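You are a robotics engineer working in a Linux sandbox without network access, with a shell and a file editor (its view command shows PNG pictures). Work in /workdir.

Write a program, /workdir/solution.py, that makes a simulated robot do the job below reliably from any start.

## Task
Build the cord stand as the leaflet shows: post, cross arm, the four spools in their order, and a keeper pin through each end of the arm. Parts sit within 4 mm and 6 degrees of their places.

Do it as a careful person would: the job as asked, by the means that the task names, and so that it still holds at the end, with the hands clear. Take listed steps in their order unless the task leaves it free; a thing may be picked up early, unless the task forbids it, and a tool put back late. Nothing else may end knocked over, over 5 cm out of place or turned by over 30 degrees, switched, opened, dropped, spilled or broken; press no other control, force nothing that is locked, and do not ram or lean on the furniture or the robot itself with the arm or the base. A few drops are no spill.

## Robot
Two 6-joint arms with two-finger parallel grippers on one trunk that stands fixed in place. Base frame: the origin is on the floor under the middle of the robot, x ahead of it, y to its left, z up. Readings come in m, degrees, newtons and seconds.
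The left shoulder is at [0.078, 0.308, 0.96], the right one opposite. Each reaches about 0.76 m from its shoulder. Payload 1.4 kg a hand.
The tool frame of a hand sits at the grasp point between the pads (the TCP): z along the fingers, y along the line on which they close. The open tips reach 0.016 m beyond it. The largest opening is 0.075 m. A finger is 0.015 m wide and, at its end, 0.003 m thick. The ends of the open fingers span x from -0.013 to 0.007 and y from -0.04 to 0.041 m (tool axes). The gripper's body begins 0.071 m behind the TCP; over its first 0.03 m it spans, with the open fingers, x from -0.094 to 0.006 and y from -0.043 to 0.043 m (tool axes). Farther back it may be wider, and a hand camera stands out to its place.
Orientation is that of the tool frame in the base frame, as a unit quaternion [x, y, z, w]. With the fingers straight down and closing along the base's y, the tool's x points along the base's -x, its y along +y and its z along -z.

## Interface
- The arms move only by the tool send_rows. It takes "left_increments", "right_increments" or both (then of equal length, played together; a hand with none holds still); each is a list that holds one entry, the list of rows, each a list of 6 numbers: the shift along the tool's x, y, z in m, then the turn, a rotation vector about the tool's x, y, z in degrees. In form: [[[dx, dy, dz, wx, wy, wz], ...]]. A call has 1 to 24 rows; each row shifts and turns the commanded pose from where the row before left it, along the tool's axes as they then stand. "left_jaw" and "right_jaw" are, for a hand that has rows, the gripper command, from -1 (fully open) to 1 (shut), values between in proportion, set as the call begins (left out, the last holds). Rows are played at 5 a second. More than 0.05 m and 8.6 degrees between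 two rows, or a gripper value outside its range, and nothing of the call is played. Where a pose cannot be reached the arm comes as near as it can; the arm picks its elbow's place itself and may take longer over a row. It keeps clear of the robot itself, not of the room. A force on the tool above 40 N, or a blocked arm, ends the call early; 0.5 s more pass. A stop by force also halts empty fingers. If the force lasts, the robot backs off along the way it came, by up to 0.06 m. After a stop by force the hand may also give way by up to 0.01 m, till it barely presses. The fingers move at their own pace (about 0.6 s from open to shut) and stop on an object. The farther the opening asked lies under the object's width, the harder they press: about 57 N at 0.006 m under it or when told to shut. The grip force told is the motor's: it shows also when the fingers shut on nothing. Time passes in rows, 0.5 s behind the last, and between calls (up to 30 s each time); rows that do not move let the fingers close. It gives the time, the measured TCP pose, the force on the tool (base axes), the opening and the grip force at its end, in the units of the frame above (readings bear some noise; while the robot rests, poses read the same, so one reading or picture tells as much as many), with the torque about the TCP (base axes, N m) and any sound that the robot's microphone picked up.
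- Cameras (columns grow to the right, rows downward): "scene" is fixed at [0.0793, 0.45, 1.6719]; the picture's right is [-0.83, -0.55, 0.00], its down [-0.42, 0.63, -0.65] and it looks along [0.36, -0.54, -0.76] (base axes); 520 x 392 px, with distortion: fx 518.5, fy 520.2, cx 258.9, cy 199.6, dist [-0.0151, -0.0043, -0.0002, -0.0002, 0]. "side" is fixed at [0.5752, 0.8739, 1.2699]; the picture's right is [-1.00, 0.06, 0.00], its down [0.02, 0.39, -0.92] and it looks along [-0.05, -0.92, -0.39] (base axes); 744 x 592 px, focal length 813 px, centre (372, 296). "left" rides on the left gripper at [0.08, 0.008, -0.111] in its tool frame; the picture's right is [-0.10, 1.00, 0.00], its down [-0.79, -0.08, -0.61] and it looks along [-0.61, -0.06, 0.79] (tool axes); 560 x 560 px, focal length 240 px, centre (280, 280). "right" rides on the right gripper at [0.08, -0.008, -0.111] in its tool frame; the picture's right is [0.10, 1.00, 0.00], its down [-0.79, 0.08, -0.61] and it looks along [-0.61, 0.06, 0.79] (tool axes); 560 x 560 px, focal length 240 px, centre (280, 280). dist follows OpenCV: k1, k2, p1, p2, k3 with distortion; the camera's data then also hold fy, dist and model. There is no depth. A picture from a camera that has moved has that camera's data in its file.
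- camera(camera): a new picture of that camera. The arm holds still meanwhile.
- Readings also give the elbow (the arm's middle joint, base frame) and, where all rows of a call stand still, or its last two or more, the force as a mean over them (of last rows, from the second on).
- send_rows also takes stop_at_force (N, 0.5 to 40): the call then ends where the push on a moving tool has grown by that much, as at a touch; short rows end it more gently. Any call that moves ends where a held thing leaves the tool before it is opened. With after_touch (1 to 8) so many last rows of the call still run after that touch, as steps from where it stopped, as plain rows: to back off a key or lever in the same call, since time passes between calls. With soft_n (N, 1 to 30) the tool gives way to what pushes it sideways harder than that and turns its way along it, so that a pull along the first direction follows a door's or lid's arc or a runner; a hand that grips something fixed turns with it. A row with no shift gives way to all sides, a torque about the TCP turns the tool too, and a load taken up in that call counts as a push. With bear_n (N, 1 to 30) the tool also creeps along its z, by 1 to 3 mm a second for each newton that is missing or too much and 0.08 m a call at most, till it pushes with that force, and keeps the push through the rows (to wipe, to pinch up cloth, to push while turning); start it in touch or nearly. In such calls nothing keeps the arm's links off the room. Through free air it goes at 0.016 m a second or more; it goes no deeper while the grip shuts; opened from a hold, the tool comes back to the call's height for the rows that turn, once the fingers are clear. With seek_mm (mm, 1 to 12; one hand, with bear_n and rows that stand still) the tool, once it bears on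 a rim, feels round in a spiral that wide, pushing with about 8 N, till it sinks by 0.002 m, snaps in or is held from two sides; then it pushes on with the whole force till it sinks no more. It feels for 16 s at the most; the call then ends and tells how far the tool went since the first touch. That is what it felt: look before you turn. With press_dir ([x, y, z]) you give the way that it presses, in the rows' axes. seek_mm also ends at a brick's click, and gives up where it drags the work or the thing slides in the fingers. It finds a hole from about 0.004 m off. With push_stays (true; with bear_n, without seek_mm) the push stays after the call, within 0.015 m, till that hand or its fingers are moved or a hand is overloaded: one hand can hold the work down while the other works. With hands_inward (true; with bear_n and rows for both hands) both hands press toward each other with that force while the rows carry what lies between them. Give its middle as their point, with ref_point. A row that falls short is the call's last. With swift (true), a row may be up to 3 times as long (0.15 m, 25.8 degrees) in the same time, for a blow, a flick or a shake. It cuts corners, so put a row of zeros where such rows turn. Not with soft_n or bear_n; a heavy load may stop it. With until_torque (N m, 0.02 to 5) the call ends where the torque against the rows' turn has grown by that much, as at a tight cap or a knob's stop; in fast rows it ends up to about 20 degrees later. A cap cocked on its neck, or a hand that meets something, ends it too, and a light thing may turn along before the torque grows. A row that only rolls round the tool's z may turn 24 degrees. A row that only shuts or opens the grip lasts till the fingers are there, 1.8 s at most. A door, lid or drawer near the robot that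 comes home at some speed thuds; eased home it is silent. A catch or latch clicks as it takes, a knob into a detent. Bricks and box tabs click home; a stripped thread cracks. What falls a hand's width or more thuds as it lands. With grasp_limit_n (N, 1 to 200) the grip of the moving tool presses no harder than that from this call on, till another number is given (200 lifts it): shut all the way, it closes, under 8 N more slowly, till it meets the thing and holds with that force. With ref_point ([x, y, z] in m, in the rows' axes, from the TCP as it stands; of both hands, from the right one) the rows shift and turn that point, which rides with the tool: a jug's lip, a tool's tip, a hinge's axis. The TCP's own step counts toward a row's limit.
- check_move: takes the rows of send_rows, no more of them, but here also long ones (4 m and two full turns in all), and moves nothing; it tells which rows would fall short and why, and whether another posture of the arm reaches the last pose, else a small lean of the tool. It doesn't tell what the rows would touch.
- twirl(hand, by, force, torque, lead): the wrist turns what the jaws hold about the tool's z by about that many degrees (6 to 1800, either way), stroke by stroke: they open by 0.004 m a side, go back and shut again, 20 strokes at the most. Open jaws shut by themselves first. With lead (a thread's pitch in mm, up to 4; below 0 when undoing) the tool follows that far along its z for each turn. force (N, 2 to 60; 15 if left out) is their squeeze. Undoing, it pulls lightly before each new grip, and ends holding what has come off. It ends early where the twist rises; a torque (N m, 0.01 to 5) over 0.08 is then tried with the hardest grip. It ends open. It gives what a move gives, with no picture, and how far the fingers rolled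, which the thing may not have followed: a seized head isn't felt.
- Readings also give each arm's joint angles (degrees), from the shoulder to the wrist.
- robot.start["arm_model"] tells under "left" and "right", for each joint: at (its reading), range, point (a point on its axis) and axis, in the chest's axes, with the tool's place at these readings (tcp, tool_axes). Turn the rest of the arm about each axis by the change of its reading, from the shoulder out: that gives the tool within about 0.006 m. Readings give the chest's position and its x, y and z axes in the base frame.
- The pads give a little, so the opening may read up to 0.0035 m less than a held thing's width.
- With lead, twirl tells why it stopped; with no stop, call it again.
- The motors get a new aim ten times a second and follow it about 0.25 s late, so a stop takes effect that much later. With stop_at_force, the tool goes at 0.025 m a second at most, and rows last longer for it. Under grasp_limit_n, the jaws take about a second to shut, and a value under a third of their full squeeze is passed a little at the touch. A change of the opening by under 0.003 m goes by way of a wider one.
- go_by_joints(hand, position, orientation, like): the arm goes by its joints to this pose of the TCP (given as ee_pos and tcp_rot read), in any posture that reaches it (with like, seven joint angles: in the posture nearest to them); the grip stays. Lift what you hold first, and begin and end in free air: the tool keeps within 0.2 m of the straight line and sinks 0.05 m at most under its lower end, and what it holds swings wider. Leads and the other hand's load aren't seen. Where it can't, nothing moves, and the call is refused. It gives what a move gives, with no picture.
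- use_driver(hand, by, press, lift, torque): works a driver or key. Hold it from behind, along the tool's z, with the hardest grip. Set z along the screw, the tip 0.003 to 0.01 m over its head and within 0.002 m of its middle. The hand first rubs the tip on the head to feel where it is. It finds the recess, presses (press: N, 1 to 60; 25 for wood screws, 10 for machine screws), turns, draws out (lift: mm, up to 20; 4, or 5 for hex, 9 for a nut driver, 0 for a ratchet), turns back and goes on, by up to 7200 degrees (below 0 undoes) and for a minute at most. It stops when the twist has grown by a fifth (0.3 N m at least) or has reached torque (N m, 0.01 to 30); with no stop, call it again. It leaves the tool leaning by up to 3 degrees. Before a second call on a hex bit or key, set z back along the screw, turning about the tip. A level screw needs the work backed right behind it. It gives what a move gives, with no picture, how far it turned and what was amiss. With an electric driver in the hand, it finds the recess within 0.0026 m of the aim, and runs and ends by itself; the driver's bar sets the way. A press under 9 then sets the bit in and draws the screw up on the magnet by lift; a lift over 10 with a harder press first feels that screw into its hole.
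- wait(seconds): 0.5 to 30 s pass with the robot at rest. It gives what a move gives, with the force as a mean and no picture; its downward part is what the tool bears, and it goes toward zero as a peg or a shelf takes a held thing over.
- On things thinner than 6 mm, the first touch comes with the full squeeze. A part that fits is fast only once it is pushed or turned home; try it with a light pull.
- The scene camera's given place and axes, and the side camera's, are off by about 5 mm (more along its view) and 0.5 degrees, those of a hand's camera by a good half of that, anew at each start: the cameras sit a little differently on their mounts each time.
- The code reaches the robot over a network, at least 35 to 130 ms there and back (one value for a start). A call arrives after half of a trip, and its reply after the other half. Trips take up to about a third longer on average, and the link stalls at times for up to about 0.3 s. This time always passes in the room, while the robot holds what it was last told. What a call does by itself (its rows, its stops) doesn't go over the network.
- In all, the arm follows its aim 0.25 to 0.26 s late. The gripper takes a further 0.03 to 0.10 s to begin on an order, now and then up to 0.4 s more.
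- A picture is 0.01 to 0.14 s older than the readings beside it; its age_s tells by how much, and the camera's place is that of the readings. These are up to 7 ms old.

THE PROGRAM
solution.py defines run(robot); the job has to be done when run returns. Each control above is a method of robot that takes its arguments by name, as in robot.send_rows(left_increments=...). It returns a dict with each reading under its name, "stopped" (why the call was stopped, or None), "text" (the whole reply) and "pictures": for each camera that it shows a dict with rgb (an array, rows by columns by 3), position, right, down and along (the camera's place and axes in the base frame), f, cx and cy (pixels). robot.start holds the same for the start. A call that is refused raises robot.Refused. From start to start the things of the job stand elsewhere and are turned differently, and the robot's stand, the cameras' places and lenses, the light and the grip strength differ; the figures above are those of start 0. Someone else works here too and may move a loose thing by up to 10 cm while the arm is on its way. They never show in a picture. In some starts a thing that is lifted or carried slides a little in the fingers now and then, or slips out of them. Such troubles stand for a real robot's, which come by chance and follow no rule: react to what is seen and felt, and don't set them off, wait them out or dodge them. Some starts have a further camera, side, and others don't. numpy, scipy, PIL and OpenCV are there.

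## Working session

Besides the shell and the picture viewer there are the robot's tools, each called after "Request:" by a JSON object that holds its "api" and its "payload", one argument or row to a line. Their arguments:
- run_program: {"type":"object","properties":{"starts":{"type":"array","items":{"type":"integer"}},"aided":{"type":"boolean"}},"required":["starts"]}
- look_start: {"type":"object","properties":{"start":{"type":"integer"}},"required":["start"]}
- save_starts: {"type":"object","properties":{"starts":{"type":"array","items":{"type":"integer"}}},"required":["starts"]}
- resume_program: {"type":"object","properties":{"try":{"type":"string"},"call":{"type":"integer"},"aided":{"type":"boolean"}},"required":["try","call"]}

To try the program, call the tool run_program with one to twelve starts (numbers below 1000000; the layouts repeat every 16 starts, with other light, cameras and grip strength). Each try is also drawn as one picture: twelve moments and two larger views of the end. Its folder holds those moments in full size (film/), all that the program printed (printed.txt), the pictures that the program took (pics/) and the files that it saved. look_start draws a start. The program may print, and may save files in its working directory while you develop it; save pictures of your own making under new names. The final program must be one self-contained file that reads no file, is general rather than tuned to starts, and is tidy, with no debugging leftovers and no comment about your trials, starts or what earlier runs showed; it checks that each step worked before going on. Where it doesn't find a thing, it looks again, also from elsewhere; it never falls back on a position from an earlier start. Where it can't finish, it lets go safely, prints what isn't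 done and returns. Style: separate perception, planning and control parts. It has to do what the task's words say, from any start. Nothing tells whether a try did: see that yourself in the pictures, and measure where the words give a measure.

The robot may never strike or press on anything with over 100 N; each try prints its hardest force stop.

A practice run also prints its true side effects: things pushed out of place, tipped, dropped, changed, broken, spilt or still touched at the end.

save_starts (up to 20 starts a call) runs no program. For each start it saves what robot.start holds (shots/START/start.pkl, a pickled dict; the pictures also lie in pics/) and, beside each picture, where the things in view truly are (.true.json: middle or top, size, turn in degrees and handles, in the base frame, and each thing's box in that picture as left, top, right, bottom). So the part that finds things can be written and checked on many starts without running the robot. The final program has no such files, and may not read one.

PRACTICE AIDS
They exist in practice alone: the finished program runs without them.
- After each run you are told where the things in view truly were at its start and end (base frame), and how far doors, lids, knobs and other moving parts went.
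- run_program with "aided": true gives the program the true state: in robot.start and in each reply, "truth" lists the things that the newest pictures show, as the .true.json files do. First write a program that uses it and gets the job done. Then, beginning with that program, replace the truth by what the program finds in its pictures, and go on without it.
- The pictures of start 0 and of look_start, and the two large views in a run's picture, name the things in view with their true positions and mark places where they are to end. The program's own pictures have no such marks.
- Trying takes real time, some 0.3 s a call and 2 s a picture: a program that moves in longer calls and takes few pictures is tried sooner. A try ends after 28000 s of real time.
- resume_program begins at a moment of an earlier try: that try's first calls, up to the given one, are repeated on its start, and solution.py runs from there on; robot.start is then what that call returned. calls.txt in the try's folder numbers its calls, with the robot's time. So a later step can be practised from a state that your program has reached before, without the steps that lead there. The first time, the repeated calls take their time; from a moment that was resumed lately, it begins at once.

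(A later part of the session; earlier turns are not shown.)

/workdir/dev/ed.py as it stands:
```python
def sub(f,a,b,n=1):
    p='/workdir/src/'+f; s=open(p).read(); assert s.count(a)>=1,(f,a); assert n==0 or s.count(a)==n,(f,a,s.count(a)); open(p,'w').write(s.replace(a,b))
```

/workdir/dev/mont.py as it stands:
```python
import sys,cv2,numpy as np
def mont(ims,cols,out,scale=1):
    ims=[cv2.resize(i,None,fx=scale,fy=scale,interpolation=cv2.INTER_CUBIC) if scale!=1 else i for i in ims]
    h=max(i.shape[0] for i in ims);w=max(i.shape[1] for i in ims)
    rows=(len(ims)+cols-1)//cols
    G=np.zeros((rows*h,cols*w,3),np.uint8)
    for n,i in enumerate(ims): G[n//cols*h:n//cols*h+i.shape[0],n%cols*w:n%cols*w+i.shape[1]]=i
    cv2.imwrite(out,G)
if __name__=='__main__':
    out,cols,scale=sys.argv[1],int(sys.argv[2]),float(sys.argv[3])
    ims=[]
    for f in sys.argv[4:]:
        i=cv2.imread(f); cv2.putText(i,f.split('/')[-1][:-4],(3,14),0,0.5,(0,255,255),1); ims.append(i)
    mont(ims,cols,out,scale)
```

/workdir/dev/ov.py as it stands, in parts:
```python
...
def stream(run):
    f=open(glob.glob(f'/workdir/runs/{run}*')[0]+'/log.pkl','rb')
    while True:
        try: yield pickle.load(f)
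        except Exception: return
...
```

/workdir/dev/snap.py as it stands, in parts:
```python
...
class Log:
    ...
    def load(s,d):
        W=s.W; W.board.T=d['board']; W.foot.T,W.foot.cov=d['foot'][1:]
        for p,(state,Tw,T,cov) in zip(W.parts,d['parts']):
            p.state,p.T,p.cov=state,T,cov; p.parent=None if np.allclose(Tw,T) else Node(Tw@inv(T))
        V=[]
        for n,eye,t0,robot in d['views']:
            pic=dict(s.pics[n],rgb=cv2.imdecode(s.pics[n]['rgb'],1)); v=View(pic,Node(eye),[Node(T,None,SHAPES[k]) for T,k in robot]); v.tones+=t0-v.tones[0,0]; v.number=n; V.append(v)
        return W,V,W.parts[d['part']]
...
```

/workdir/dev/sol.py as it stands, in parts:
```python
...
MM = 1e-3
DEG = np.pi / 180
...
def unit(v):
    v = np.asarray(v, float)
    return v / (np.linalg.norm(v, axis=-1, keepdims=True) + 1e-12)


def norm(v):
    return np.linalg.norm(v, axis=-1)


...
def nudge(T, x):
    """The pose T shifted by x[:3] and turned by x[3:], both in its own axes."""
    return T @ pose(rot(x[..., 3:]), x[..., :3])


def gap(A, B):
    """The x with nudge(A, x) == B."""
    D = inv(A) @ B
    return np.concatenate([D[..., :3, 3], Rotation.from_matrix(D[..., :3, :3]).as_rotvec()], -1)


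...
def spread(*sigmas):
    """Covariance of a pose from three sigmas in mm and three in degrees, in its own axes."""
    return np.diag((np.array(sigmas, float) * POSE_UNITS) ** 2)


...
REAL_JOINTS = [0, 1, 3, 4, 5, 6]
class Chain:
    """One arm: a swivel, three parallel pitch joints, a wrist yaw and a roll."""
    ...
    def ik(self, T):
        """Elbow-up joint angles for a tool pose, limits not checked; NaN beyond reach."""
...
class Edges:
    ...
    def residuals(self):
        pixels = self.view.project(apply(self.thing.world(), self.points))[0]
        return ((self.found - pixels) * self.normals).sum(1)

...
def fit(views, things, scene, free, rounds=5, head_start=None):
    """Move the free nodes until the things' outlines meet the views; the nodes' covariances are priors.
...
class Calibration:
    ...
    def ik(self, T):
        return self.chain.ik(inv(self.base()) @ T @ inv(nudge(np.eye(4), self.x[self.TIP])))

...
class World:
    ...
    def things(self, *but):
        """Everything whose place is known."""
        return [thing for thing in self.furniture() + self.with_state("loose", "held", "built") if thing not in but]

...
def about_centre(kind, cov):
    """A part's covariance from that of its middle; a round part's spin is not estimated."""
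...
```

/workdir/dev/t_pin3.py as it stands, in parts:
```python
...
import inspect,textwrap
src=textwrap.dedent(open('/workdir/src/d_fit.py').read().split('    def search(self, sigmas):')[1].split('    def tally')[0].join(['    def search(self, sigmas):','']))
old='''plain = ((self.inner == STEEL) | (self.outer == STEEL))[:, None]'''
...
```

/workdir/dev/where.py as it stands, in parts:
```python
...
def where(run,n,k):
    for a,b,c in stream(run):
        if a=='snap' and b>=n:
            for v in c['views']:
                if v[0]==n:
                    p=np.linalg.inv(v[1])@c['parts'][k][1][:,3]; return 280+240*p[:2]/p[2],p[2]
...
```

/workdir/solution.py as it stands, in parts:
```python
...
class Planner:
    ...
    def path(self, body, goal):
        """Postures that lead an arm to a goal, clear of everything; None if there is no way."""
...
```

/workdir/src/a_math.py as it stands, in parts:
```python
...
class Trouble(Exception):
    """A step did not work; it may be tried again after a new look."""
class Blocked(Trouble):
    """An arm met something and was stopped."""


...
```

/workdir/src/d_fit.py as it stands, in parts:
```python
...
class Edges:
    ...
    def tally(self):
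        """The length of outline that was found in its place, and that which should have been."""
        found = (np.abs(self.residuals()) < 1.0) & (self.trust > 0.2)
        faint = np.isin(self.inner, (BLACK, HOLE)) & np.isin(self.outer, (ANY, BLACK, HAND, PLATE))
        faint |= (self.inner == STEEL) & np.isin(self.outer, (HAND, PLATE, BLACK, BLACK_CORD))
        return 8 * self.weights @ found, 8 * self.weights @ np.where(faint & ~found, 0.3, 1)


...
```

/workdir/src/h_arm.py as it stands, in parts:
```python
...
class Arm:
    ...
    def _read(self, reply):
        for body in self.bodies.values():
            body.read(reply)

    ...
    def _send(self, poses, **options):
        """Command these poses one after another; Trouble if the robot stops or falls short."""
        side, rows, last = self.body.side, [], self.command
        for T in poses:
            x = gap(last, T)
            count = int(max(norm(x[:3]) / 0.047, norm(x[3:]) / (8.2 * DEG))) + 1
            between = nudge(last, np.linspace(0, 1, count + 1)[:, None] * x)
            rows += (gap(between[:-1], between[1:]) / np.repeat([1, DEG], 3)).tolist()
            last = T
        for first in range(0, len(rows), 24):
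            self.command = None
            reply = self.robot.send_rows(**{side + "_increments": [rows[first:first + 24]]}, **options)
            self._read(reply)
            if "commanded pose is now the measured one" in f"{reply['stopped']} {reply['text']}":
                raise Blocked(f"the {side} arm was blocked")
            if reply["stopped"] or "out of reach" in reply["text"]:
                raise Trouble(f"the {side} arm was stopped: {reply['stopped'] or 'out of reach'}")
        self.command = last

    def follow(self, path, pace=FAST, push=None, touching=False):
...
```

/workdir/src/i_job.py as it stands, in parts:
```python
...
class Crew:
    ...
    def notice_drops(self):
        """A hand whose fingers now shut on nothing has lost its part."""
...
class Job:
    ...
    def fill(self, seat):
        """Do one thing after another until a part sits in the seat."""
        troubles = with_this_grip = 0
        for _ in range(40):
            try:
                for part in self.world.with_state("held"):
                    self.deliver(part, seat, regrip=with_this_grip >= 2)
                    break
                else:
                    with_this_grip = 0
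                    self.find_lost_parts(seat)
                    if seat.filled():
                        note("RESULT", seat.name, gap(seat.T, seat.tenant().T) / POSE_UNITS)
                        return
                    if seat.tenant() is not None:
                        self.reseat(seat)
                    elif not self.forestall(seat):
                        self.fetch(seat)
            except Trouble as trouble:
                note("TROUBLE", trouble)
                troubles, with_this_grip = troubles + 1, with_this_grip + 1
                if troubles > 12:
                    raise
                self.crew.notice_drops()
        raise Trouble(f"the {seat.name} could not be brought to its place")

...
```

```bash
cd /workdir/dev && cat > t_black2.py <<'E'
from snap import *
import glob
from multiprocessing import Pool
def shares(sets):
    out=[]
    for opt in range(4):
        F=T=0
        for e in sets:
            found=(np.abs(e.residuals())<1)&(e.trust>.2)
            faint=np.isin(e.inner,(BLACK,HOLE))&np.isin(e.outer,(ANY,BLACK,HAND,PLATE))
            if opt>=1: faint|=(e.inner==BLACK_CORD)&(e.outer==HAND)
            if opt>=2: faint|=(e.inner==BLACK_CORD)&(e.outer==BLACK)
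            if opt>=3: faint|=(e.inner==BLACK)&(e.outer==BLACK_CORD)
            F+=e.weights@found; T+=e.weights@np.where(faint&~found,.3,1)
        out.append(F/(T+1e-9))
    return out+[8*T]
def one(run):
    L=Log(run); out=[]; rng=np.random.default_rng(0)
    for d in L.snaps:
        p=L.W.parts[d['part']]; st=d['parts'][d['part']][0]
        if p.name.startswith('black'):
            W,V,p=L.load(d); p.cov=c=p.cov+about_centre(p.kind,spread(.7,.7,.7,1.5,1.5,1.5)); sets,_=fit(V,[p],W.things(),[p],4)
            good=shares(sets); T=p.T.copy()
            if good[-1]<70: continue
            x=np.r_[unit(rng.normal(size=3))*rng.uniform(5,12)*MM,rng.normal(size=3)*4*DEG]
            p.T=nudge(T,x); p.cov=c; sets,_=fit(V,[p],W.things(),[p],4)
            out.append((st,good[:4],shares(sets)[:4] if norm(gap(T,p.T)[:3])>3*MM else [np.nan]*4))
    return out
if __name__=='__main__':
    runs=[r.split('/')[-1] for r in sorted(glob.glob('/workdir/runs/02[02]_*'))]
    R=sum(Pool(2).map(one,runs),[])
    for st in ('held','loose','built'):
        g=np.array([r[1] for r in R if r[0]==st]); b=np.array([r[2] for r in R if r[0]==st])
        print(st,len(g)); print(' right 0,2,10,50 pct\n',np.percentile(g,[0,2,10,50],axis=0)); print(' wrong 50,90,98,100 pct\n',np.nanpercentile(b,[50,90,98,100],axis=0))
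E
time python t_black2.py
```

```text
held 106
 right 0,2,10,50 pct
 [[0.39 0.4  0.4  0.43]
 [0.48 0.53 0.62 0.69]
 [0.57 0.61 0.69 0.76]
 [0.67 0.69 0.76 0.82]]
 wrong 50,90,98,100 pct
 [[0.15 0.15 0.16 0.18]
 [0.33 0.33 0.37 0.4 ]
 [0.45 0.46 0.51 0.57]
 [0.51 0.52 0.58 0.62]]
loose 339
 right 0,2,10,50 pct
 [[0.28 0.28 0.28 0.29]
 [0.48 0.48 0.49 0.51]
 [0.66 0.66 0.68 0.72]
 [0.89 0.89 0.92 0.93]]
 wrong 50,90,98,100 pct
 [[0.18 0.18 0.19 0.21]
 [0.48 0.48 0.51 0.54]
 [0.92 0.92 0.92 0.93]
 [0.98 0.98 0.98 0.99]]
built 25
 right 0,2,10,50 pct
 [[0.87 0.87 0.87 0.89]
 [0.88 0.88 0.89 0.9 ]
 [0.9  0.9  0.91 0.92]
 [0.93 0.93 0.94 0.95]]
 wrong 50,90,98,100 pct
 [[0.17 0.17 0.18 0.21]
 [0.4  0.4  0.43 0.48]
 [0.49 0.49 0.52 0.59]
 [0.51 0.51 0.54 0.61]]
real	0m33.111s
user	0m57.100s
sys	0m0.939s
```

```bash
cd /workdir/dev && cat > /tmp/e.py <<'E'
import sys; sys.path.insert(0,'/workdir/dev')
from ed import sub
sub('d_fit.py','''        faint |= (self.inner == STEEL) & np.isin''','''        faint |= (self.inner == BLACK_CORD) & np.isin(self.outer, (BLACK, HAND))
        faint |= (self.inner == STEEL) & np.isin''')
sub('h_arm.py','''            reply = self.robot.send_rows(**{side + "_increments": [rows[first:first + 24]]}, **options)
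            self._read(reply)
            if "commanded pose is now the measured one" in f"{reply['stopped']} {reply['text']}":
                raise Blocked(f"the {side} arm was blocked")
''','''            try:
                reply = self.robot.send_rows(**{side + "_increments": [rows[first:first + 24]]}, **options)
            except self.robot.Refused as refusal:
                raise Trouble(f"a move of the {side} arm was refused: {refusal}") from refusal
            self._read(reply)
            if "commanded pose is now the measured one" in f"{reply['stopped']} {reply['text']}":
                raise Blocked(reply["stopped"] or f"the {side} arm was blocked")
''')
sub('a_math.py','"""An arm met something and was stopped."""','"""An arm was stopped because it met something or lost what it held."""')
sub('i_job.py','''                    raise
                self.crew.notice_drops()''','''                    raise
                print(f"Trying again ({seat.name}): {trouble}.")
                self.crew.notice_drops()''')
sub('i_job.py','''    except Trouble as trouble:
        print(f"Giving up''','''    except (Trouble, np.linalg.LinAlgError) as trouble:
        print(f"Giving up''')
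E
python /tmp/e.py && cd .. && python dev/final.py && cp solution.py v/final_2.py && diff v/final_1.py v/final_2.py; python dev/build.py dev/tail.py
```

```text
2794 lines
never read: ['_', '_arm', '_pin', '_post', '_spool']
31c31
<     """An arm met something and was stopped."""
---
>     """An arm was stopped because it met something or lost what it held."""
758a759
>         faint |= (self.inner == BLACK_CORD) & np.isin(self.outer, (BLACK, HAND))
2191c2192,2195
<             reply = self.robot.send_rows(**{side + "_increments": [rows[first:first + 24]]}, **options)
---
>             try:
>                 reply = self.robot.send_rows(**{side + "_increments": [rows[first:first + 24]]}, **options)
>             except self.robot.Refused as refusal:
>                 raise Trouble(f"a move of the {side} arm was refused: {refusal}") from refusal
2194c2198
<                 raise Blocked(f"the {side} arm was blocked")
---
>                 raise Blocked(reply["stopped"] or f"the {side} arm was blocked")
2737a2742
>                 print(f"Trying again ({seat.name}): {trouble}.")
2786c2791
<     except Trouble as trouble:
---
>     except (Trouble, np.linalg.LinAlgError) as trouble:
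```

Request:
{"api": "run_program", "payload": {
  "starts": [113,114,115,116,117,118,119,120,121,123,124,125]
}}

```text
start 113: the program ran to its end; ended at 704 s after 342 calls; force stops 0; side effects: none; picture: runs/023_start113/film.png
truly, at the start (base frame, m): stand post middle [0.4, -0.175, 0.811], turned -90.0 degrees; cross arm middle [0.527, -0.272, 0.768], turned -85.0 degrees; black cord spool middle [0.328, -0.045, 0.764], turned 109.0 degrees; red cord spool middle [0.309, 0.096, 0.764], turned -125.0 degrees; green cord spool middle [0.572, 0.036, 0.773], turned -27.0 degrees; blue cord spool middle [0.345, 0.257, 0.769], turned 22.0 degrees; keeper pin middle [0.423, -0.221, 0.756], turned 45.0 degrees; keeper pin middle [0.319, -0.268, 0.759], turned 45.0 degrees; stand foot middle [0.435, -0.025, 0.767], turned -90.0 degrees; blue work board middle [0.475, -0.025, 0.756], turned -90.0 degrees
truly, at the end (base frame, m): stand post middle [0.435, -0.025, 0.819], turned -90.0 degrees; cross arm middle [0.435, -0.025, 0.881], turned 90.0 degrees; black cord spool middle [0.435, 0.012, 0.887], turned 90.0 degrees; red cord spool middle [0.435, -0.062, 0.887], turned -90.0 degrees; green cord spool middle [0.435, 0.052, 0.887], turned -90.0 degrees; blue cord spool middle [0.436, -0.102, 0.887], turned -90.0 degrees; keeper pin middle [0.435, 0.087, 0.891], turned 158.0 degrees; keeper pin middle [0.436, -0.136, 0.891], turned 68.0 degrees
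The cord stand is built.

start 114: the program ran to its end; ended at 686 s after 352 calls; force stops 0; side effects: none; picture: runs/023_start114/film.png
truly, at the start (base frame, m): stand post middle [0.4, -0.125, 0.811], turned -90.0 degrees; cross arm middle [0.311, -0.123, 0.759], turned 100.0 degrees; black cord spool middle [0.392, 0.332, 0.774], turned 139.0 degrees; red cord spool middle [0.311, 0.187, 0.764], turned -2.0 degrees; green cord spool middle [0.59, 0.294, 0.773], turned -86.0 degrees; blue cord spool middle [0.305, 0.109, 0.764], turned 158.0 degrees; keeper pin middle [0.329, 0.048, 0.759], turned 105.0 degrees; keeper pin middle [0.329, -0.322, 0.759], turned 54.0 degrees; stand foot middle [0.435, 0.025, 0.767], turned -90.0 degrees; blue work board middle [0.475, 0.025, 0.756], turned -90.0 degrees
truly, at the end (base frame, m): stand post middle [0.435, 0.025, 0.819], turned -90.0 degrees; cross arm middle [0.435, 0.025, 0.881], turned 90.0 degrees; black cord spool middle [0.435, 0.062, 0.887], turned 90.0 degrees; red cord spool middle [0.435, -0.012, 0.887], turned -90.0 degrees; green cord spool middle [0.435, 0.103, 0.887], turned -90.0 degrees; blue cord spool middle [0.435, -0.052, 0.887], turned 90.0 degrees; keeper pin middle [0.435, 0.135, 0.891], turned 106.0 degrees; keeper pin middle [0.436, -0.086, 0.891], turned 89.0 degrees
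The cord stand is built.

start 115: the program ran to its end; ended at 656 s after 329 calls; force stops 0; side effects: none; picture: runs/023_start115/film.png
truly, at the start (base frame, m): stand post middle [0.35, -0.125, 0.811], turned -90.0 degrees; cross arm middle [0.534, -0.097, 0.768], turned 101.0 degrees; black cord spool middle [0.559, 0.361, 0.768], turned -139.0 degrees; red cord spool middle [0.597, 0.219, 0.764], turned 25.0 degrees; green cord spool middle [0.248, -0.017, 0.764], turned -83.0 degrees; blue cord spool middle [0.576, 0.082, 0.764], turned 129.0 degrees; keeper pin middle [0.432, -0.173, 0.756], turned -12.0 degrees; keeper pin middle [0.304, -0.341, 0.759], turned -172.0 degrees; stand foot middle [0.385, 0.025, 0.767], turned -90.0 degrees; blue work board middle [0.425, 0.025, 0.756], turned -90.0 degrees
truly, at the end (base frame, m): stand post middle [0.385, 0.025, 0.819], turned -90.0 degrees; cross arm middle [0.385, 0.025, 0.881], turned 90.0 degrees; black cord spool middle [0.385, 0.062, 0.887], turned 90.0 degrees; red cord spool middle [0.385, -0.012, 0.887], turned -90.0 degrees; green cord spool middle [0.385, 0.103, 0.887], turned -90.0 degrees; blue cord spool middle [0.385, -0.052, 0.887], turned 90.0 degrees; keeper pin middle [0.385, 0.136, 0.891], turned 144.0 degrees; keeper pin middle [0.385, -0.086, 0.891], turned 94.0 degrees
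Trying again (right keeper pin): stopped in row 11 (right hand): the held thing left the tool; the commanded pose is now the measured one.
The cord stand is built.

start 116: the program ran to its end; ended at 734 s after 364 calls; force stops 0; side effects: none; picture: runs/023_start116/film.png
truly, at the start (base frame, m): stand post middle [0.35, -0.125, 0.811], turned -90.0 degrees; cross arm middle [0.555, -0.085, 0.766], turned 57.0 degrees; black cord spool middle [0.283, 0.312, 0.768], turned 161.0 degrees; red cord spool middle [0.517, 0.071, 0.773], turned 83.0 degrees; green cord spool middle [0.257, 0.236, 0.764], turned 117.0 degrees; blue cord spool middle [0.368, 0.17, 0.773], turned -162.0 degrees; keeper pin middle [0.438, -0.083, 0.755], turned -76.0 degrees; keeper pin middle [0.253, -0.266, 0.759], turned -71.0 degrees; stand foot middle [0.385, 0.025, 0.767], turned -90.0 degrees; blue work board middle [0.425, 0.025, 0.756], turned -90.0 degrees
truly, at the end (base frame, m): stand post middle [0.385, 0.026, 0.819], turned -90.0 degrees; cross arm middle [0.386, 0.026, 0.881], turned 91.0 degrees; black cord spool middle [0.385, 0.063, 0.887], turned 91.0 degrees; red cord spool middle [0.386, -0.011, 0.887], turned 91.0 degrees; green cord spool middle [0.385, 0.104, 0.887], turned 91.0 degrees; blue cord spool middle [0.386, -0.052, 0.887], turned -89.0 degrees; keeper pin middle [0.384, 0.137, 0.891], turned 170.0 degrees; keeper pin middle [0.387, -0.085, 0.891], turned -93.0 degrees
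The cord stand is built.

start 117: the program ran to its end; ended at 692 s after 334 calls; force stops 0; side effects: none; picture: runs/023_start117/film.png
truly, at the start (base frame, m): stand post middle [0.4, -0.275, 0.811], turned -90.0 degrees; cross arm middle [0.615, -0.153, 0.764], turned -49.0 degrees; black cord spool middle [0.607, 0.156, 0.768], turned -142.0 degrees; red cord spool middle [0.371, 0.019, 0.773], turned -158.0 degrees; green cord spool middle [0.319, -0.053, 0.764], turned -1.0 degrees; blue cord spool middle [0.365, 0.229, 0.768], turned 119.0 degrees; keeper pin middle [0.415, -0.239, 0.756], turned 112.0 degrees; keeper pin middle [0.341, -0.381, 0.759], turned -29.0 degrees; stand foot middle [0.435, -0.125, 0.767], turned -90.0 degrees; blue work board middle [0.475, -0.125, 0.756], turned -90.0 degrees
truly, at the end (base frame, m): stand post middle [0.435, -0.125, 0.819], turned -90.0 degrees; cross arm middle [0.435, -0.124, 0.881], turned -90.0 degrees; black cord spool middle [0.435, -0.087, 0.887], turned 90.0 degrees; red cord spool middle [0.435, -0.161, 0.887], turned -90.0 degrees; green cord spool middle [0.436, -0.047, 0.887], turned 90.0 degrees; blue cord spool middle [0.435, -0.203, 0.887], turned 90.0 degrees; keeper pin middle [0.436, -0.014, 0.891], turned 130.0 degrees; keeper pin middle [0.435, -0.235, 0.891], turned -111.0 degrees
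The cord stand is built.

start 118: the program ran to its end; ended at 869 s after 423 calls; force stops 0; side effects: none; picture: runs/023_start118/film.png
truly, at the start (base frame, m): stand post middle [0.35, -0.175, 0.811], turned -90.0 degrees; cross arm middle [0.564, -0.26, 0.765], turned -136.0 degrees; black cord spool middle [0.558, 0.099, 0.768], turned -6.0 degrees; red cord spool middle [0.259, 0.012, 0.764], turned 146.0 degrees; green cord spool middle [0.322, 0.169, 0.773], turned -66.0 degrees; blue cord spool middle [0.641, 0.184, 0.764], turned -60.0 degrees; keeper pin middle [0.389, -0.209, 0.755], turned 136.0 degrees; keeper pin middle [0.315, -0.279, 0.755], turned -141.0 degrees; stand foot middle [0.385, -0.025, 0.767], turned -90.0 degrees; blue work board middle [0.425, -0.025, 0.756], turned -90.0 degrees
truly, at the end (base frame, m): stand post middle [0.385, -0.025, 0.819], turned -90.0 degrees; cross arm middle [0.385, -0.025, 0.881], turned -90.0 degrees; black cord spool middle [0.385, 0.012, 0.887], turned -90.0 degrees; red cord spool middle [0.385, -0.062, 0.887], turned 90.0 degrees; green cord spool middle [0.385, 0.053, 0.887], turned -90.0 degrees; blue cord spool middle [0.385, -0.102, 0.887], turned -90.0 degrees; keeper pin middle [0.385, 0.086, 0.891], turned 53.0 degrees; keeper pin middle [0.385, -0.136, 0.891], turned -173.0 degrees
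Trying again (cross arm): the cross arm lies otherwise than planned.
Trying again (cross arm): a part has been moved.
Trying again (cross arm): a part has been moved.
Trying again (cross arm): the cross arm lies otherwise than planned.
Trying again (red spool): a part has been moved.
The cord stand is built.

start 119: the program ran to its end; ended at 717 s after 352 calls; force stops 0; side effects: none; picture: runs/023_start119/film.png
truly, at the start (base frame, m): stand post middle [0.45, -0.125, 0.811], turned -90.0 degrees; cross arm middle [0.662, -0.109, 0.764], turned -99.0 degrees; black cord spool middle [0.456, 0.468, 0.765], turned -143.0 degrees; red cord spool middle [0.498, 0.27, 0.773], turned 38.0 degrees; green cord spool middle [0.363, 0.132, 0.764], turned 131.0 degrees; blue cord spool middle [0.487, 0.189, 0.773], turned 58.0 degrees; keeper pin middle [0.542, -0.231, 0.755], turned -168.0 degrees; keeper pin middle [0.454, -0.287, 0.755], turned 60.0 degrees; stand foot middle [0.485, 0.025, 0.767], turned -90.0 degrees; blue work board middle [0.525, 0.025, 0.756], turned -90.0 degrees
truly, at the end (base frame, m): stand post middle [0.485, 0.026, 0.819], turned -90.0 degrees; cross arm middle [0.486, 0.026, 0.881], turned -89.0 degrees; black cord spool middle [0.485, 0.063, 0.887], turned 91.0 degrees; red cord spool middle [0.486, -0.011, 0.887], turned -89.0 degrees; green cord spool middle [0.485, 0.103, 0.887], turned 91.0 degrees; blue cord spool middle [0.486, -0.052, 0.887], turned -90.0 degrees; keeper pin middle [0.487, -0.085, 0.891], turned 169.0 degrees; keeper pin middle [0.485, 0.136, 0.891], turned 122.0 degrees
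The cord stand is built.

start 120: the program ran to its end; ended at 777 s after 378 calls; force stops 0; side effects: none; picture: runs/023_start120/film.png
truly, at the start (base frame, m): stand post middle [0.35, -0.125, 0.811], turned -90.0 degrees; cross arm middle [0.612, -0.085, 0.759], turned 94.0 degrees; black cord spool middle [0.38, 0.155, 0.773], turned -102.0 degrees; red cord spool middle [0.542, 0.403, 0.764], turned -116.0 degrees; green cord spool middle [0.327, 0.233, 0.773], turned -117.0 degrees; blue cord spool middle [0.599, 0.11, 0.764], turned -38.0 degrees; keeper pin middle [0.404, -0.215, 0.756], turned -164.0 degrees; keeper pin middle [0.263, -0.272, 0.759], turned -76.0 degrees; stand foot middle [0.385, 0.025, 0.767], turned -90.0 degrees; blue work board middle [0.425, 0.025, 0.756], turned -90.0 degrees
truly, at the end (base frame, m): stand post middle [0.385, 0.025, 0.819], turned -90.0 degrees; cross arm middle [0.385, 0.025, 0.881], turned 91.0 degrees; black cord spool middle [0.385, 0.062, 0.887], turned -89.0 degrees; red cord spool middle [0.386, -0.012, 0.887], turned 91.0 degrees; green cord spool middle [0.385, 0.103, 0.887], turned 91.0 degrees; blue cord spool middle [0.386, -0.052, 0.887], turned -90.0 degrees; keeper pin middle [0.384, 0.136, 0.891], turned -25.0 degrees; keeper pin middle [0.386, -0.085, 0.891], turned -56.0 degrees
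Trying again (blue spool): stopped in row 11 (left hand): the arm was blocked; the commanded pose is now the measured one.
Trying again (blue spool): the blue spool has slid in the fingers.
The cord stand is built.

start 121: the program ran to its end; ended at 672 s after 340 calls; force stops 0; side effects: none; picture: runs/023_start121/film.png
truly, at the start (base frame, m): stand post middle [0.35, -0.075, 0.811], turned -90.0 degrees; cross arm middle [0.486, -0.221, 0.768], turned -116.0 degrees; black cord spool middle [0.354, 0.456, 0.76], turned -69.0 degrees; red cord spool middle [0.506, 0.387, 0.773], turned -23.0 degrees; green cord spool middle [0.401, 0.256, 0.774], turned 114.0 degrees; blue cord spool middle [0.583, 0.213, 0.764], turned -147.0 degrees; keeper pin middle [0.35, -0.15, 0.769], turned -90.0 degrees; keeper pin middle [0.3, -0.187, 0.759], turned 101.0 degrees; stand foot middle [0.385, 0.075, 0.767], turned -90.0 degrees; blue work board middle [0.425, 0.075, 0.756], turned -90.0 degrees
truly, at the end (base frame, m): stand post middle [0.385, 0.075, 0.819], turned -90.0 degrees; cross arm middle [0.385, 0.075, 0.881], turned -90.0 degrees; black cord spool middle [0.386, 0.112, 0.887], turned 90.0 degrees; red cord spool middle [0.385, 0.038, 0.887], turned -90.0 degrees; green cord spool middle [0.386, 0.153, 0.887], turned 89.0 degrees; blue cord spool middle [0.385, -0.002, 0.887], turned 90.0 degrees; keeper pin middle [0.386, 0.186, 0.891], turned -108.0 degrees; keeper pin middle [0.385, -0.035, 0.891], turned 90.0 degrees
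truly, parts that move: brown mailer left front ear turns from 90 (shut) to 0 (open) degrees: -0 at the start, -0 to -0 on the way, -0 at the end
The cord stand is built.

start 123: the program ran to its end; ended at 789 s after 399 calls; force stops 0; side effects: none; picture: runs/023_start123/film.png
truly, at the start (base frame, m): stand post middle [0.45, -0.225, 0.811], turned -90.0 degrees; cross arm middle [0.667, -0.256, 0.764], turned -47.0 degrees; black cord spool middle [0.594, 0.101, 0.773], turned -22.0 degrees; red cord spool middle [0.355, 0.042, 0.764], turned -137.0 degrees; green cord spool middle [0.36, 0.13, 0.764], turned 68.0 degrees; blue cord spool middle [0.497, 0.239, 0.773], turned -95.0 degrees; keeper pin middle [0.38, -0.212, 0.759], turned -161.0 degrees; keeper pin middle [0.357, -0.374, 0.759], turned 125.0 degrees; stand foot middle [0.485, -0.075, 0.767], turned -90.0 degrees; blue work board middle [0.525, -0.075, 0.756], turned -90.0 degrees
truly, at the end (base frame, m): stand post middle [0.485, -0.074, 0.819], turned -90.0 degrees; cross arm middle [0.485, -0.074, 0.881], turned -89.0 degrees; black cord spool middle [0.485, -0.037, 0.887], turned -89.0 degrees; red cord spool middle [0.486, -0.111, 0.887], turned -89.0 degrees; green cord spool middle [0.484, 0.003, 0.887], turned 91.0 degrees; blue cord spool middle [0.486, -0.151, 0.887], turned -89.0 degrees; keeper pin middle [0.486, -0.185, 0.891], turned -21.0 degrees; keeper pin middle [0.484, 0.036, 0.891], turned -80.0 degrees
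The cord stand is built.

start 124: the program ran to its end; ended at 710 s after 357 calls; force stops 0; side effects: none; picture: runs/023_start124/film.png
truly, at the start (base frame, m): stand post middle [0.35, -0.075, 0.811], turned -90.0 degrees; cross arm middle [0.56, -0.007, 0.764], turned -102.0 degrees; black cord spool middle [0.265, 0.228, 0.764], turned -162.0 degrees; red cord spool middle [0.347, 0.27, 0.773], turned -28.0 degrees; green cord spool middle [0.455, 0.411, 0.773], turned 176.0 degrees; blue cord spool middle [0.425, 0.257, 0.773], turned 36.0 degrees; keeper pin middle [0.364, -0.123, 0.755], turned -151.0 degrees; keeper pin middle [0.3, -0.214, 0.759], turned -175.0 degrees; stand foot middle [0.385, 0.075, 0.767], turned -90.0 degrees; blue work board middle [0.425, 0.075, 0.756], turned -90.0 degrees
truly, at the end (base frame, m): stand post middle [0.385, 0.075, 0.819], turned -90.0 degrees; cross arm middle [0.385, 0.075, 0.881], turned -90.0 degrees; black cord spool middle [0.385, 0.112, 0.887], turned 90.0 degrees; red cord spool middle [0.385, 0.038, 0.887], turned -90.0 degrees; green cord spool middle [0.386, 0.153, 0.887], turned 90.0 degrees; blue cord spool middle [0.385, -0.003, 0.887], turned -90.0 degrees; keeper pin middle [0.386, 0.186, 0.891], turned 9.0 degrees; keeper pin middle [0.385, -0.037, 0.891], turned 177.0 degrees
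truly, parts that move: brown mailer right front ear turns from 90 (shut) to 0 (open) degrees: -0 at the start, -0 to -0 on the way, -0 at the end; brown mailer front wall turns from 90 (shut) to 0 (open) degrees: 0 at the start, 0 to 0 on the way, 0 at the end; brown mailer left front ear turns from 90 (shut) to 0 (open) degrees: -0 at the start, -0 to -0 on the way, -0 at the end
The cord stand is built.

start 125: the program ran to its end; ended at 767 s after 349 calls; force stops 0; side effects: none; picture: runs/023_start125/film.png
truly, at the start (base frame, m): stand post middle [0.4, -0.175, 0.811], turned -90.0 degrees; cross arm middle [0.633, -0.14, 0.759], turned -132.0 degrees; black cord spool middle [0.486, 0.341, 0.765], turned -29.0 degrees; red cord spool middle [0.26, 0.306, 0.765], turned -84.0 degrees; green cord spool middle [0.532, 0.37, 0.764], turned 20.0 degrees; blue cord spool middle [0.438, 0.156, 0.773], turned -157.0 degrees; keeper pin middle [0.469, -0.179, 0.755], turned -44.0 degrees; keeper pin middle [0.371, -0.268, 0.755], turned 0.0 degrees; stand foot middle [0.435, -0.025, 0.767], turned -90.0 degrees; blue work board middle [0.475, -0.025, 0.756], turned -90.0 degrees
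truly, at the end (base frame, m): stand post middle [0.435, -0.025, 0.819], turned -90.0 degrees; cross arm middle [0.435, -0.025, 0.881], turned -90.0 degrees; black cord spool middle [0.435, 0.012, 0.887], turned -90.0 degrees; red cord spool middle [0.435, -0.062, 0.887], turned 90.0 degrees; green cord spool middle [0.435, 0.053, 0.887], turned -89.0 degrees; blue cord spool middle [0.434, -0.102, 0.887], turned 90.0 degrees; keeper pin middle [0.434, -0.135, 0.891], turned -154.0 degrees; keeper pin middle [0.435, 0.086, 0.891], turned -22.0 degrees
truly, parts that move: brown mailer right front ear turns from 90 (shut) to 0 (open) degrees: -0 at the start, -0 to -0 on the way, -0 at the end; brown mailer front wall turns from 90 (shut) to 0 (open) degrees: 0 at the start, 0 to 0 on the way, 0 at the end; brown mailer left front ear turns from 90 (shut) to 0 (open) degrees: -0 at the start, -0 to -0 on the way, -0 at the end
The cord stand is built.
```

```bash
cd /workdir && grep -n -B22 -A26 "TROUBLE stopped in row 11" runs/023_start120/notes.txt | cut -c1-230
```

```text
106-[154  319s p49]       measure blue spool loose 0.68 89 [ 0.   0.  -0.1 -0.2 -0.2  0. ]
107-[154  319s p49]       colours blue spool 0.71 True
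108-[155  319s p50]    miss [ 0.4 -1.9 96.5] [-0.3  0.3  0.1] True 0.83 base [-0.1 -0.2  1.1 -0.7 -0.3  0.8]
109-[156  322s p50] slid [ 1.7 74.5] [ 0.3  0.2 -0.4]
110-[157  325s p50] slid [ 1.5 52.8] [-0.7  0.5 -1.4]
111-[158  327s p50] slid [ 2.3 30.4] [ 1.1 -0.3 -1.6]
112-[159  330s p50] slid [2.4 8.4] [ 0.3  0.2 -0.3]
113-[160  332s p50] slid [ 2.7 -0.4] [-0.9  1.2 -0.6]
114-[161  333s p50] pushed [ 2.4 -3.2] [-0.1  0.9 -0.6]
115-[163  335s p51] look left True 0.81 1428 [-0.3 -0.8  0.3  0.1 -0.1 -0. ]
116-[164  335s p52]       measure cross arm built 0.78 693 [-2.4 -0.7  0.1  0.8 -1.   0.2]
117-[164  335s p52]    miss [ 2.2 -1.2 -0.1] [ 0.2  0.8 -0.6] True 0.82 base [-2.2 -0.6  1.1  0.  -1.3  1. ]
118-[168  340s p54]       measure cross arm built 0.78 1098 [ 2.4 -0.  -0.7  0.   1.3 -0.6]
119-[168  340s p54]    in seat 0.86 1 [ 1.1  0.4  0.3 -0.1  0.1 -0. ]
120-[170  349s p54] RESULT black spool [ 1.1  0.4  0.3 -0.1  0.1 -0. ]
121-[170  349s p54] fetch blue spool left True 1.75 width 44.0 0.34 0.57
122-[174  359s p55] look left True 1.0 375 [-0.3  0.2 -0.1 -0.  -0.1  0. ]
123-[174  359s p55]       measure blue spool loose 0.86 433 [ 1.5 -0.9 -0.9 -1.  -2.6  0. ]
124-[178  365s p56] look left True 0.96 212 [ 0.8 -0.3  0.2  0.   0.1 -0.1]
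125-[182  372s p56]       reach 4 calls, miss [ 2.6 -2.   7.6] [0.5 0.9 0.1]
126-[183  374s p56]    jaws left 41.9
127-[184  376s p56] text stopped in row 11 (left hand): the arm was blocked; the commanded pose is now the measured one 
128:[184  376s p56] TROUBLE stopped in row 11 (left hand): the arm was blocked; the commanded pose is now the measured one
129-[186  379s p56]    jaws left 41.9
130-[186  379s p56] deliver blue spool ('left', True, np.float64(0.0))
131-[187  384s p56]    watch cost 3.49
132-[189  394s p56] watcher True True
133-[191  394s p58]       measure keeper pin loose 0.85 143 [-0.9  0.2 -1.4 -0.4 -0.7  0. ]
134-[191  394s p58]       measure blue spool held 0.86 555 [-10.8   0.3  -2.9   0.3  -1.2   0. ]
135-[191  394s p58]    miss [-15.2  -0.5  93. ] [ 0.4 -1.3 -0.1] True 0.86 base [ 0.5 -0.7  0.6  0.1  0.1  0.6]
136-[191  394s p58] TROUBLE the blue spool has slid in the fingers
137-[192  396s p58]    jaws left 41.9
138-[192  396s p58] deliver blue spool ('left', np.False_, np.float64(3.0))
139-[196  410s p59] look left True 0.76 1231 [ 0.5  0.8 -0.2 -0.1  0.1 -0.1]
140-[201  418s p60] look left True 0.84 1462 [ 0.   0.4 -0.  -0.1  0.1 -0.1]
141-[201  418s p60] fetch blue spool left True 0.2 width 44.0 0.0 0.02
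142-[203  422s p61] look left True 0.85 1432 [-0.   0.1 -0.2  0.   0.1  0. ]
143-[206  426s p62] look left True 0.83 1158 [-0.1 -0.1  0.2  0.  -0.1 -0. ]
144-[210  433s p62]       reach 4 calls, miss [0.6 0.5 0.4] [ 0.1 -0.1 -0.1]
145-[211  435s p62]    jaws left 42.1
146-[212  437s p62] deliver blue spool ('left', True, np.float64(0.0))
147-[213  443s p62]    watch cost 4.7
148-[214  450s p62] watcher True True
149-[216  450s p64] look right True 0.9 1266 [-1.2  0.  -0.4  0.  -0.2 -0.1]
150-[216  450s p64]    miss [ 3.2  1.8 89.7] [-0.2 -1.3 -0.1] True 0.81 base [-0.3 -0.5  0.3  0.1 -0.1  1.1]
151-[220  454s p66]    miss [-0.  -2.5 70.1] [-0.3  0.7 -0.2] True 0.81 base [-0.4 -0.4  0.1  0.   0.3  0.6]
152-[224  458s p68]       measure cross arm built 0.71 319 [-0.4  0.7  0.5 -0.   1.2 -2.1]
153-[224  458s p68]    miss [-3.5 -5.7 69.5] [-0.1  2.7  0.2] True 0.81 base [-1.3  0.3  0.6 -0.   1.6 -1.5]
154-[229  464s p70]       measure keeper pin loose 0.7 128 [ 0.1  0.4 -0.   0.5 -0.1 -0. ]
```

```bash
cd /workdir/dev && cat > /tmp/l.py <<'E'
import sys; sys.path.insert(0,'/workdir/dev')
import ov, numpy as np, cv2
np.set_printoptions(precision=1,suppress=True,linewidth=200)
n=0;p=0
for a,b,c in ov.stream('023_start120'):
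    if a in('camera','send_rows','go_by_joints'):
        n+=1
        if a=='camera':
            p+=1
            if p in (55,56): cv2.imwrite(f'/tmp/p{p}.png',cv2.imdecode(c['pictures'][b['camera']]['rgb'],1)[...,::-1])
        if 175<=n<=187: print(n,a,np.array(c['left_ee_pos'])*1000,c['left_wrist_force'],c['left_grip_width'],c['left_joint angles'],len(b.get('left_increments',[[]])[0]))
cv2.imwrite('/workdir/v/b120.png',np.hstack([cv2.imread(f'/tmp/p{p}.png') for p in (55,56)]))
E
python /tmp/l.py
```

```text
175 send_rows [646.4  68.6 791.2] [-2.5, 0.0, -0.1] 0.0573 [25.6, 69.4, 0.0, 46.4, 25.4, 100.5, -19.0] 8
176 send_rows [643.6  67.8 791.7] [-1.2, 0.5, -0.5] 0.0573 [25.8, 69.2, 0.0, 46.5, 26.0, 100.6, -19.1] 5
177 send_rows [645.5  67.9 792.8] [-0.6, -0.2, 0.1] 0.0573 [25.7, 69.2, 0.0, 46.5, 25.6, 100.6, -18.9] 5Traceback (most recent call last):
  File "/tmp/l.py", line 11, in <module>
    if 175<=n<=187: print(n,a,np.array(c['left_ee_pos'])*1000,c['left_wrist_force'],c['left_grip_width'],c['left_joint angles'],len(b.get('left_increments',[[]])[0]))
                                       ~^^^^^^^^^^^^^^^
KeyError: 'left_ee_pos'
```

View /workdir/v/b120.png

```text
The path /workdir/v/b120.png does not exist. Please provide a valid path.
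```

```bash
cd /workdir/dev && sed -i "s/if 175<=n<=187:/if 172<=n<=187 and a!='camera':/" /tmp/l.py && python /tmp/l.py
```

```text
172 send_rows [622.1  69.8 903.5] [-3.2, 1.9, -0.6] 0.0573 [26.1, 52.3, 0.0, 54.5, 31.5, 100.0, -15.9] 24
173 send_rows [622.9  73.7 813.3] [0.2, -0.9, 0.1] 0.0573 [26.1, 58.0, 0.0, 64.8, 16.3, 100.6, -19.4] 9
175 send_rows [646.4  68.6 791.2] [-2.5, 0.0, -0.1] 0.0573 [25.6, 69.4, 0.0, 46.4, 25.4, 100.5, -19.0] 8
176 send_rows [643.6  67.8 791.7] [-1.2, 0.5, -0.5] 0.0573 [25.8, 69.2, 0.0, 46.5, 26.0, 100.6, -19.1] 5
177 send_rows [645.5  67.9 792.8] [-0.6, -0.2, 0.1] 0.0573 [25.7, 69.2, 0.0, 46.5, 25.6, 100.6, -18.9] 5
179 send_rows [658.2  64.  777.9] [-0.8, 0.1, -0.6] 0.0573 [25.5, 77.9, 0.0, 32.0, 31.8, 100.6, -18.9] 7
180 send_rows [658.8  64.  776.1] [4.2, -1.4, 1.3] 0.0573 [25.5, 79.0, 0.0, 30.2, 32.8, 100.7, -18.7] 5
181 send_rows [659.6  64.6 778.5] [2.9, -1.5, 1.6] 0.0573 [25.5, 78.4, 0.0, 31.1, 32.1, 101.2, -18.7] 5
182 send_rows [661.   63.8 783.4] [-4.5, 1.6, -0.5] 0.0573 [25.5, 77.6, 0.0, 31.7, 31.6, 101.1, -18.7] 5
183 send_rows [664.7  62.6 791.1] [-3.9, 2.1, 0.9] 0.0419 [25.5, 78.0, 0.0, 29.7, 32.5, 101.3, -18.7] 4
184 send_rows [647.4  71.6 783.7] [-1.2, 0.9, 1.2] 0.0419 [25.6, 78.1, 0.0, 28.8, 38.6, 101.7, -18.8] 11
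185 go_by_joints [645.   73.8 771.5] [4.6, -1.1, -2.0] 0.0419 [25.5, 79.6, 0.0, 28.2, 38.8, 101.7, -18.8] 0
186 send_rows [654.4  69.3 791.2] [2.6, -1.1, 1.2] 0.0419 [25.5, 78.0, 0.0, 28.3, 37.2, 101.8, -18.8] 4
187 send_rows [ 379.8 -155.6  904.6] [-0.8, 1.1, -0.8] 0.0419 [54.0, 42.2, 0.0, 68.7, 34.2, 78.2, -35.4] 23
```

View /workdir/v/b120.png

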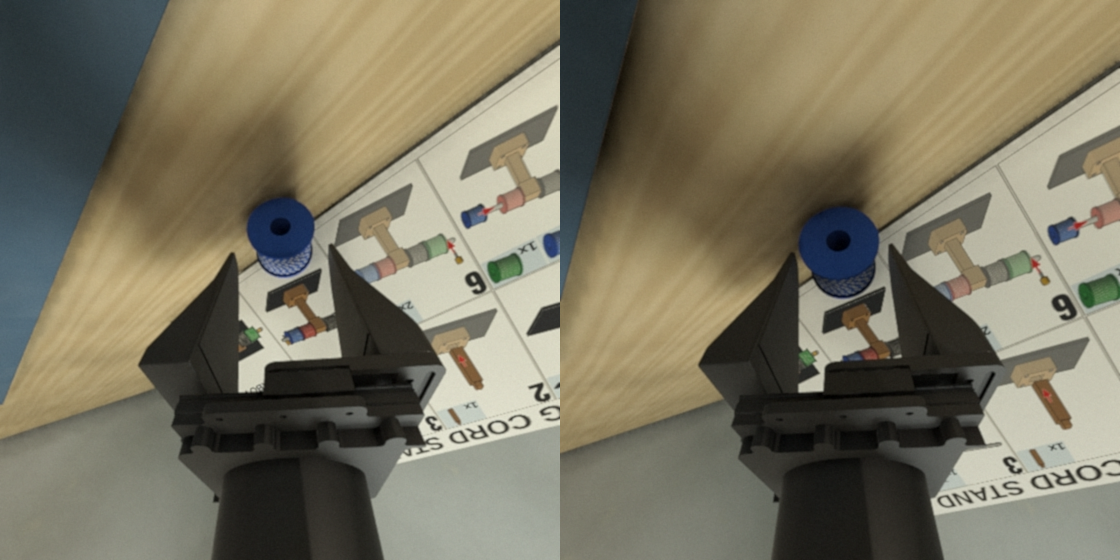

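```bash
cd /workdir/dev && cat > /tmp/l2.py <<'E'
import sys; sys.path.insert(0,'/workdir/dev')
import ov, numpy as np
from sol import *
np.set_printoptions(precision=1,suppress=True,linewidth=200)
n=0
for a,b,c in ov.stream('023_start120'):
    if a=='start': ch=Chain(c,'left'); print(ch.elbow_offset/DEG, ch.limits.T/DEG, ch.upper,ch.fore)
    if a=='command' and 172<=n<187: 
        print('   cmd first/last',ch.ik(c[1][0])/DEG,ch.ik(c[1][-2])/DEG,ch.ik(c[1][-1])/DEG,c[1][-1][:3,3]*1000,'learned',(c[2]/DEG)[:,1:4].ravel())
    if a in('camera','send_rows','go_by_joints'):
        n+=1
        if 173<=n<=187 and a!='camera':
            print(n,a,np.array(c['left_ee_pos'])*1000,np.array(c['left_joint angles'])[REAL_JOINTS],[l for l in c['text'].splitlines() if not l.startswith(('left_','right_','clock','chest'))])
E
python /tmp/l2.py
```

```text
-13.772456798320752 [[-148.  -88.    2.  -88.    2. -118.]
 [ 173.  118.  175.   88.  178.  118.]] 0.26398259412317315 0.25223403814711454
173 send_rows [622.9  73.7 813.3] [ 26.1  58.   64.8  16.3 100.6 -19.4] ["left joints allow a turn about the tool's z of: [100.0, -140.0]"]
   cmd first/last [ 25.5  62.2  59.9  18.8 100.5 -19.4] [ 25.2  71.   45.5  26.1 100.5 -18.3] [ 25.7  69.   46.4  25.3 100.5 -18.9] [646.8  67.1 795.4] learned [ 0.1  0.1  0.1  0.5  0.1 -0. ]
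175 send_rows [646.4  68.6 791.2] [ 25.6  69.4  46.4  25.4 100.5 -19. ] ["left joints allow a turn about the tool's z of: [100.0, -140.0]"]
   cmd first/last [ 26.2  66.9  47.4  26.1 100.4 -19. ] [ 26.2  66.9  47.4  26.1 100.4 -19. ] [ 25.8  68.9  46.5  25.3 100.4 -19. ] [646.6  66.  796.3] learned [0.1 0.1 0.1 0.4 0.1 0. ]
176 send_rows [643.6  67.8 791.7] [ 25.8  69.2  46.5  26.  100.6 -19.1] ["left joints allow a turn about the tool's z of: [100.0, -140.0]"]
   cmd first/last [ 25.8  66.9  46.4  24.5 100.6 -18.3] [ 25.8  66.9  46.4  24.5 100.6 -18.3] [ 25.8  68.9  46.4  25.2 100.6 -18.9] [647.4  66.  797.1] learned [ 0.1  0.1  0.1  0.4  0.1 -0.2]
177 send_rows [645.5  67.9 792.8] [ 25.7  69.2  46.5  25.6 100.6 -18.9] ["left joints allow a turn about the tool's z of: [100.0, -140.0]"]
   cmd first/last [ 25.1  73.5  41.4  27.7 100.6 -18.9] [ 24.9  80.2  30.4  32.5 101.3 -18.9] [ 25.4  78.2  31.3  31.8 100.7 -18.9] [660.8  64.8 779.7] learned [ 0.   0.1  0.   0.3  0.1 -0.2]
179 send_rows [658.2  64.  777.9] [ 25.5  77.9  32.   31.8 100.6 -18.9] ["left joints allow a turn about the tool's z of: [100.0, -140.0]"]
   cmd first/last [ 24.9  80.5  30.1  32.6 101.5 -18.1] [ 24.9  80.5  30.1  32.6 101.5 -18.1] [ 25.4  78.3  31.2  31.9 100.9 -18.7] [660.7  65.3 779. ] learned [ 0.  -0.2  0.   0.6  0.1 -0.1]
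180 send_rows [658.8  64.  776.1] [ 25.5  79.   30.2  32.8 100.7 -18.7] ["left joints allow a turn about the tool's z of: [100.0, -140.0]"]
   cmd first/last [ 24.8  76.1  32.3  31.1 101.6 -18.7] [ 24.8  76.1  32.3  31.1 101.6 -18.7] [ 25.3  78.1  31.4  31.7 100.9 -18.7] [661.4  65.7 780.2] learned [ 0.   0.1  0.   0.3  0.1 -0.4]
181 send_rows [659.6  64.6 778.5] [ 25.5  78.4  31.1  32.1 101.2 -18.7] ["left joints allow a turn about the tool's z of: [100.0, -140.0]"]
   cmd first/last [ 24.8  80.2  32.3  31.8 100.2 -18.7] [ 24.8  80.2  32.3  31.8 100.2 -18.7] [ 25.3  78.1  31.4  31.8 100.9 -18.7] [661.   65.8 779.5] learned [ 0.   0.1  0.   0.3  0.1 -0.4]
182 send_rows [661.   63.8 783.4] [ 25.5  77.6  31.7  31.6 101.1 -18.7] ["left joints allow a turn about the tool's z of: [100.0, -140.0]"]
   cmd first/last [ 25.3  78.1  31.4  31.8 100.9 -18.7] [ 25.3  78.1  31.4  31.8 100.9 -18.7] [ 25.3  78.1  31.4  31.8 100.9 -18.7] [661.   65.8 779.5] learned [ 0.   0.1  0.   0.6  0.  -0.4]
183 send_rows [664.7  62.6 791.1] [ 25.5  78.   29.7  32.5 101.3 -18.7] ["left joints allow a turn about the tool's z of: [100.0, -140.0]"]
   cmd first/last [ 25.4  75.   27.7  33.8 101.4 -18.7] [ 25.4  81.1  15.8  44.1 101.4 -18.7] [ 25.4  78.9  16.6  43.5 101.4 -18.7] [667.9  62.9 842.4] learned [ 0.   0.1  0.   0.6  0.  -0.4]
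184 send_rows [647.4  71.6 783.7] [ 25.6  78.1  28.8  38.6 101.7 -18.8] ["left joints allow a turn about the tool's z of: [100.0, -140.0]", 'stops so far: 1', 'stopped in row 11 (left hand): the arm was blocked; the commanded pose is now the measured one']
185 go_by_joints [645.   73.8 771.5] [ 25.5  79.6  28.2  38.8 101.7 -18.8] ['stops so far: 1']
   cmd first/last [ 25.5  78.   28.7  38.2 101.7 -18.8] [ 25.5  78.   28.7  38.2 101.7 -18.8] [ 25.5  78.   28.7  38.2 101.7 -18.8] [649.8  71.9 786.6] learned [ 0.   0.1  0.   0.6  0.  -0.4]
186 send_rows [654.4  69.3 791.2] [ 25.5  78.   28.3  37.2 101.8 -18.8] ["left joints allow a turn about the tool's z of: [100.0, -140.0]", 'stops so far: 1']
   cmd first/last [ 26.5  74.8  29.6  37.4 100.6 -19.7] [ 54.4  43.6  68.8  33.5  77.7 -35.8] [ 53.9  41.7  67.9  34.1  78.5 -35.3] [ 383.9 -157.7  914.5] learned [ 0.   0.1  0.   0.6  0.  -0.4]
187 send_rows [ 379.8 -155.6  904.6] [ 54.   42.2  68.7  34.2  78.2 -35.4] ["left joints allow a turn about the tool's z of: [80.0, -160.0]", 'stops so far: 1']
```

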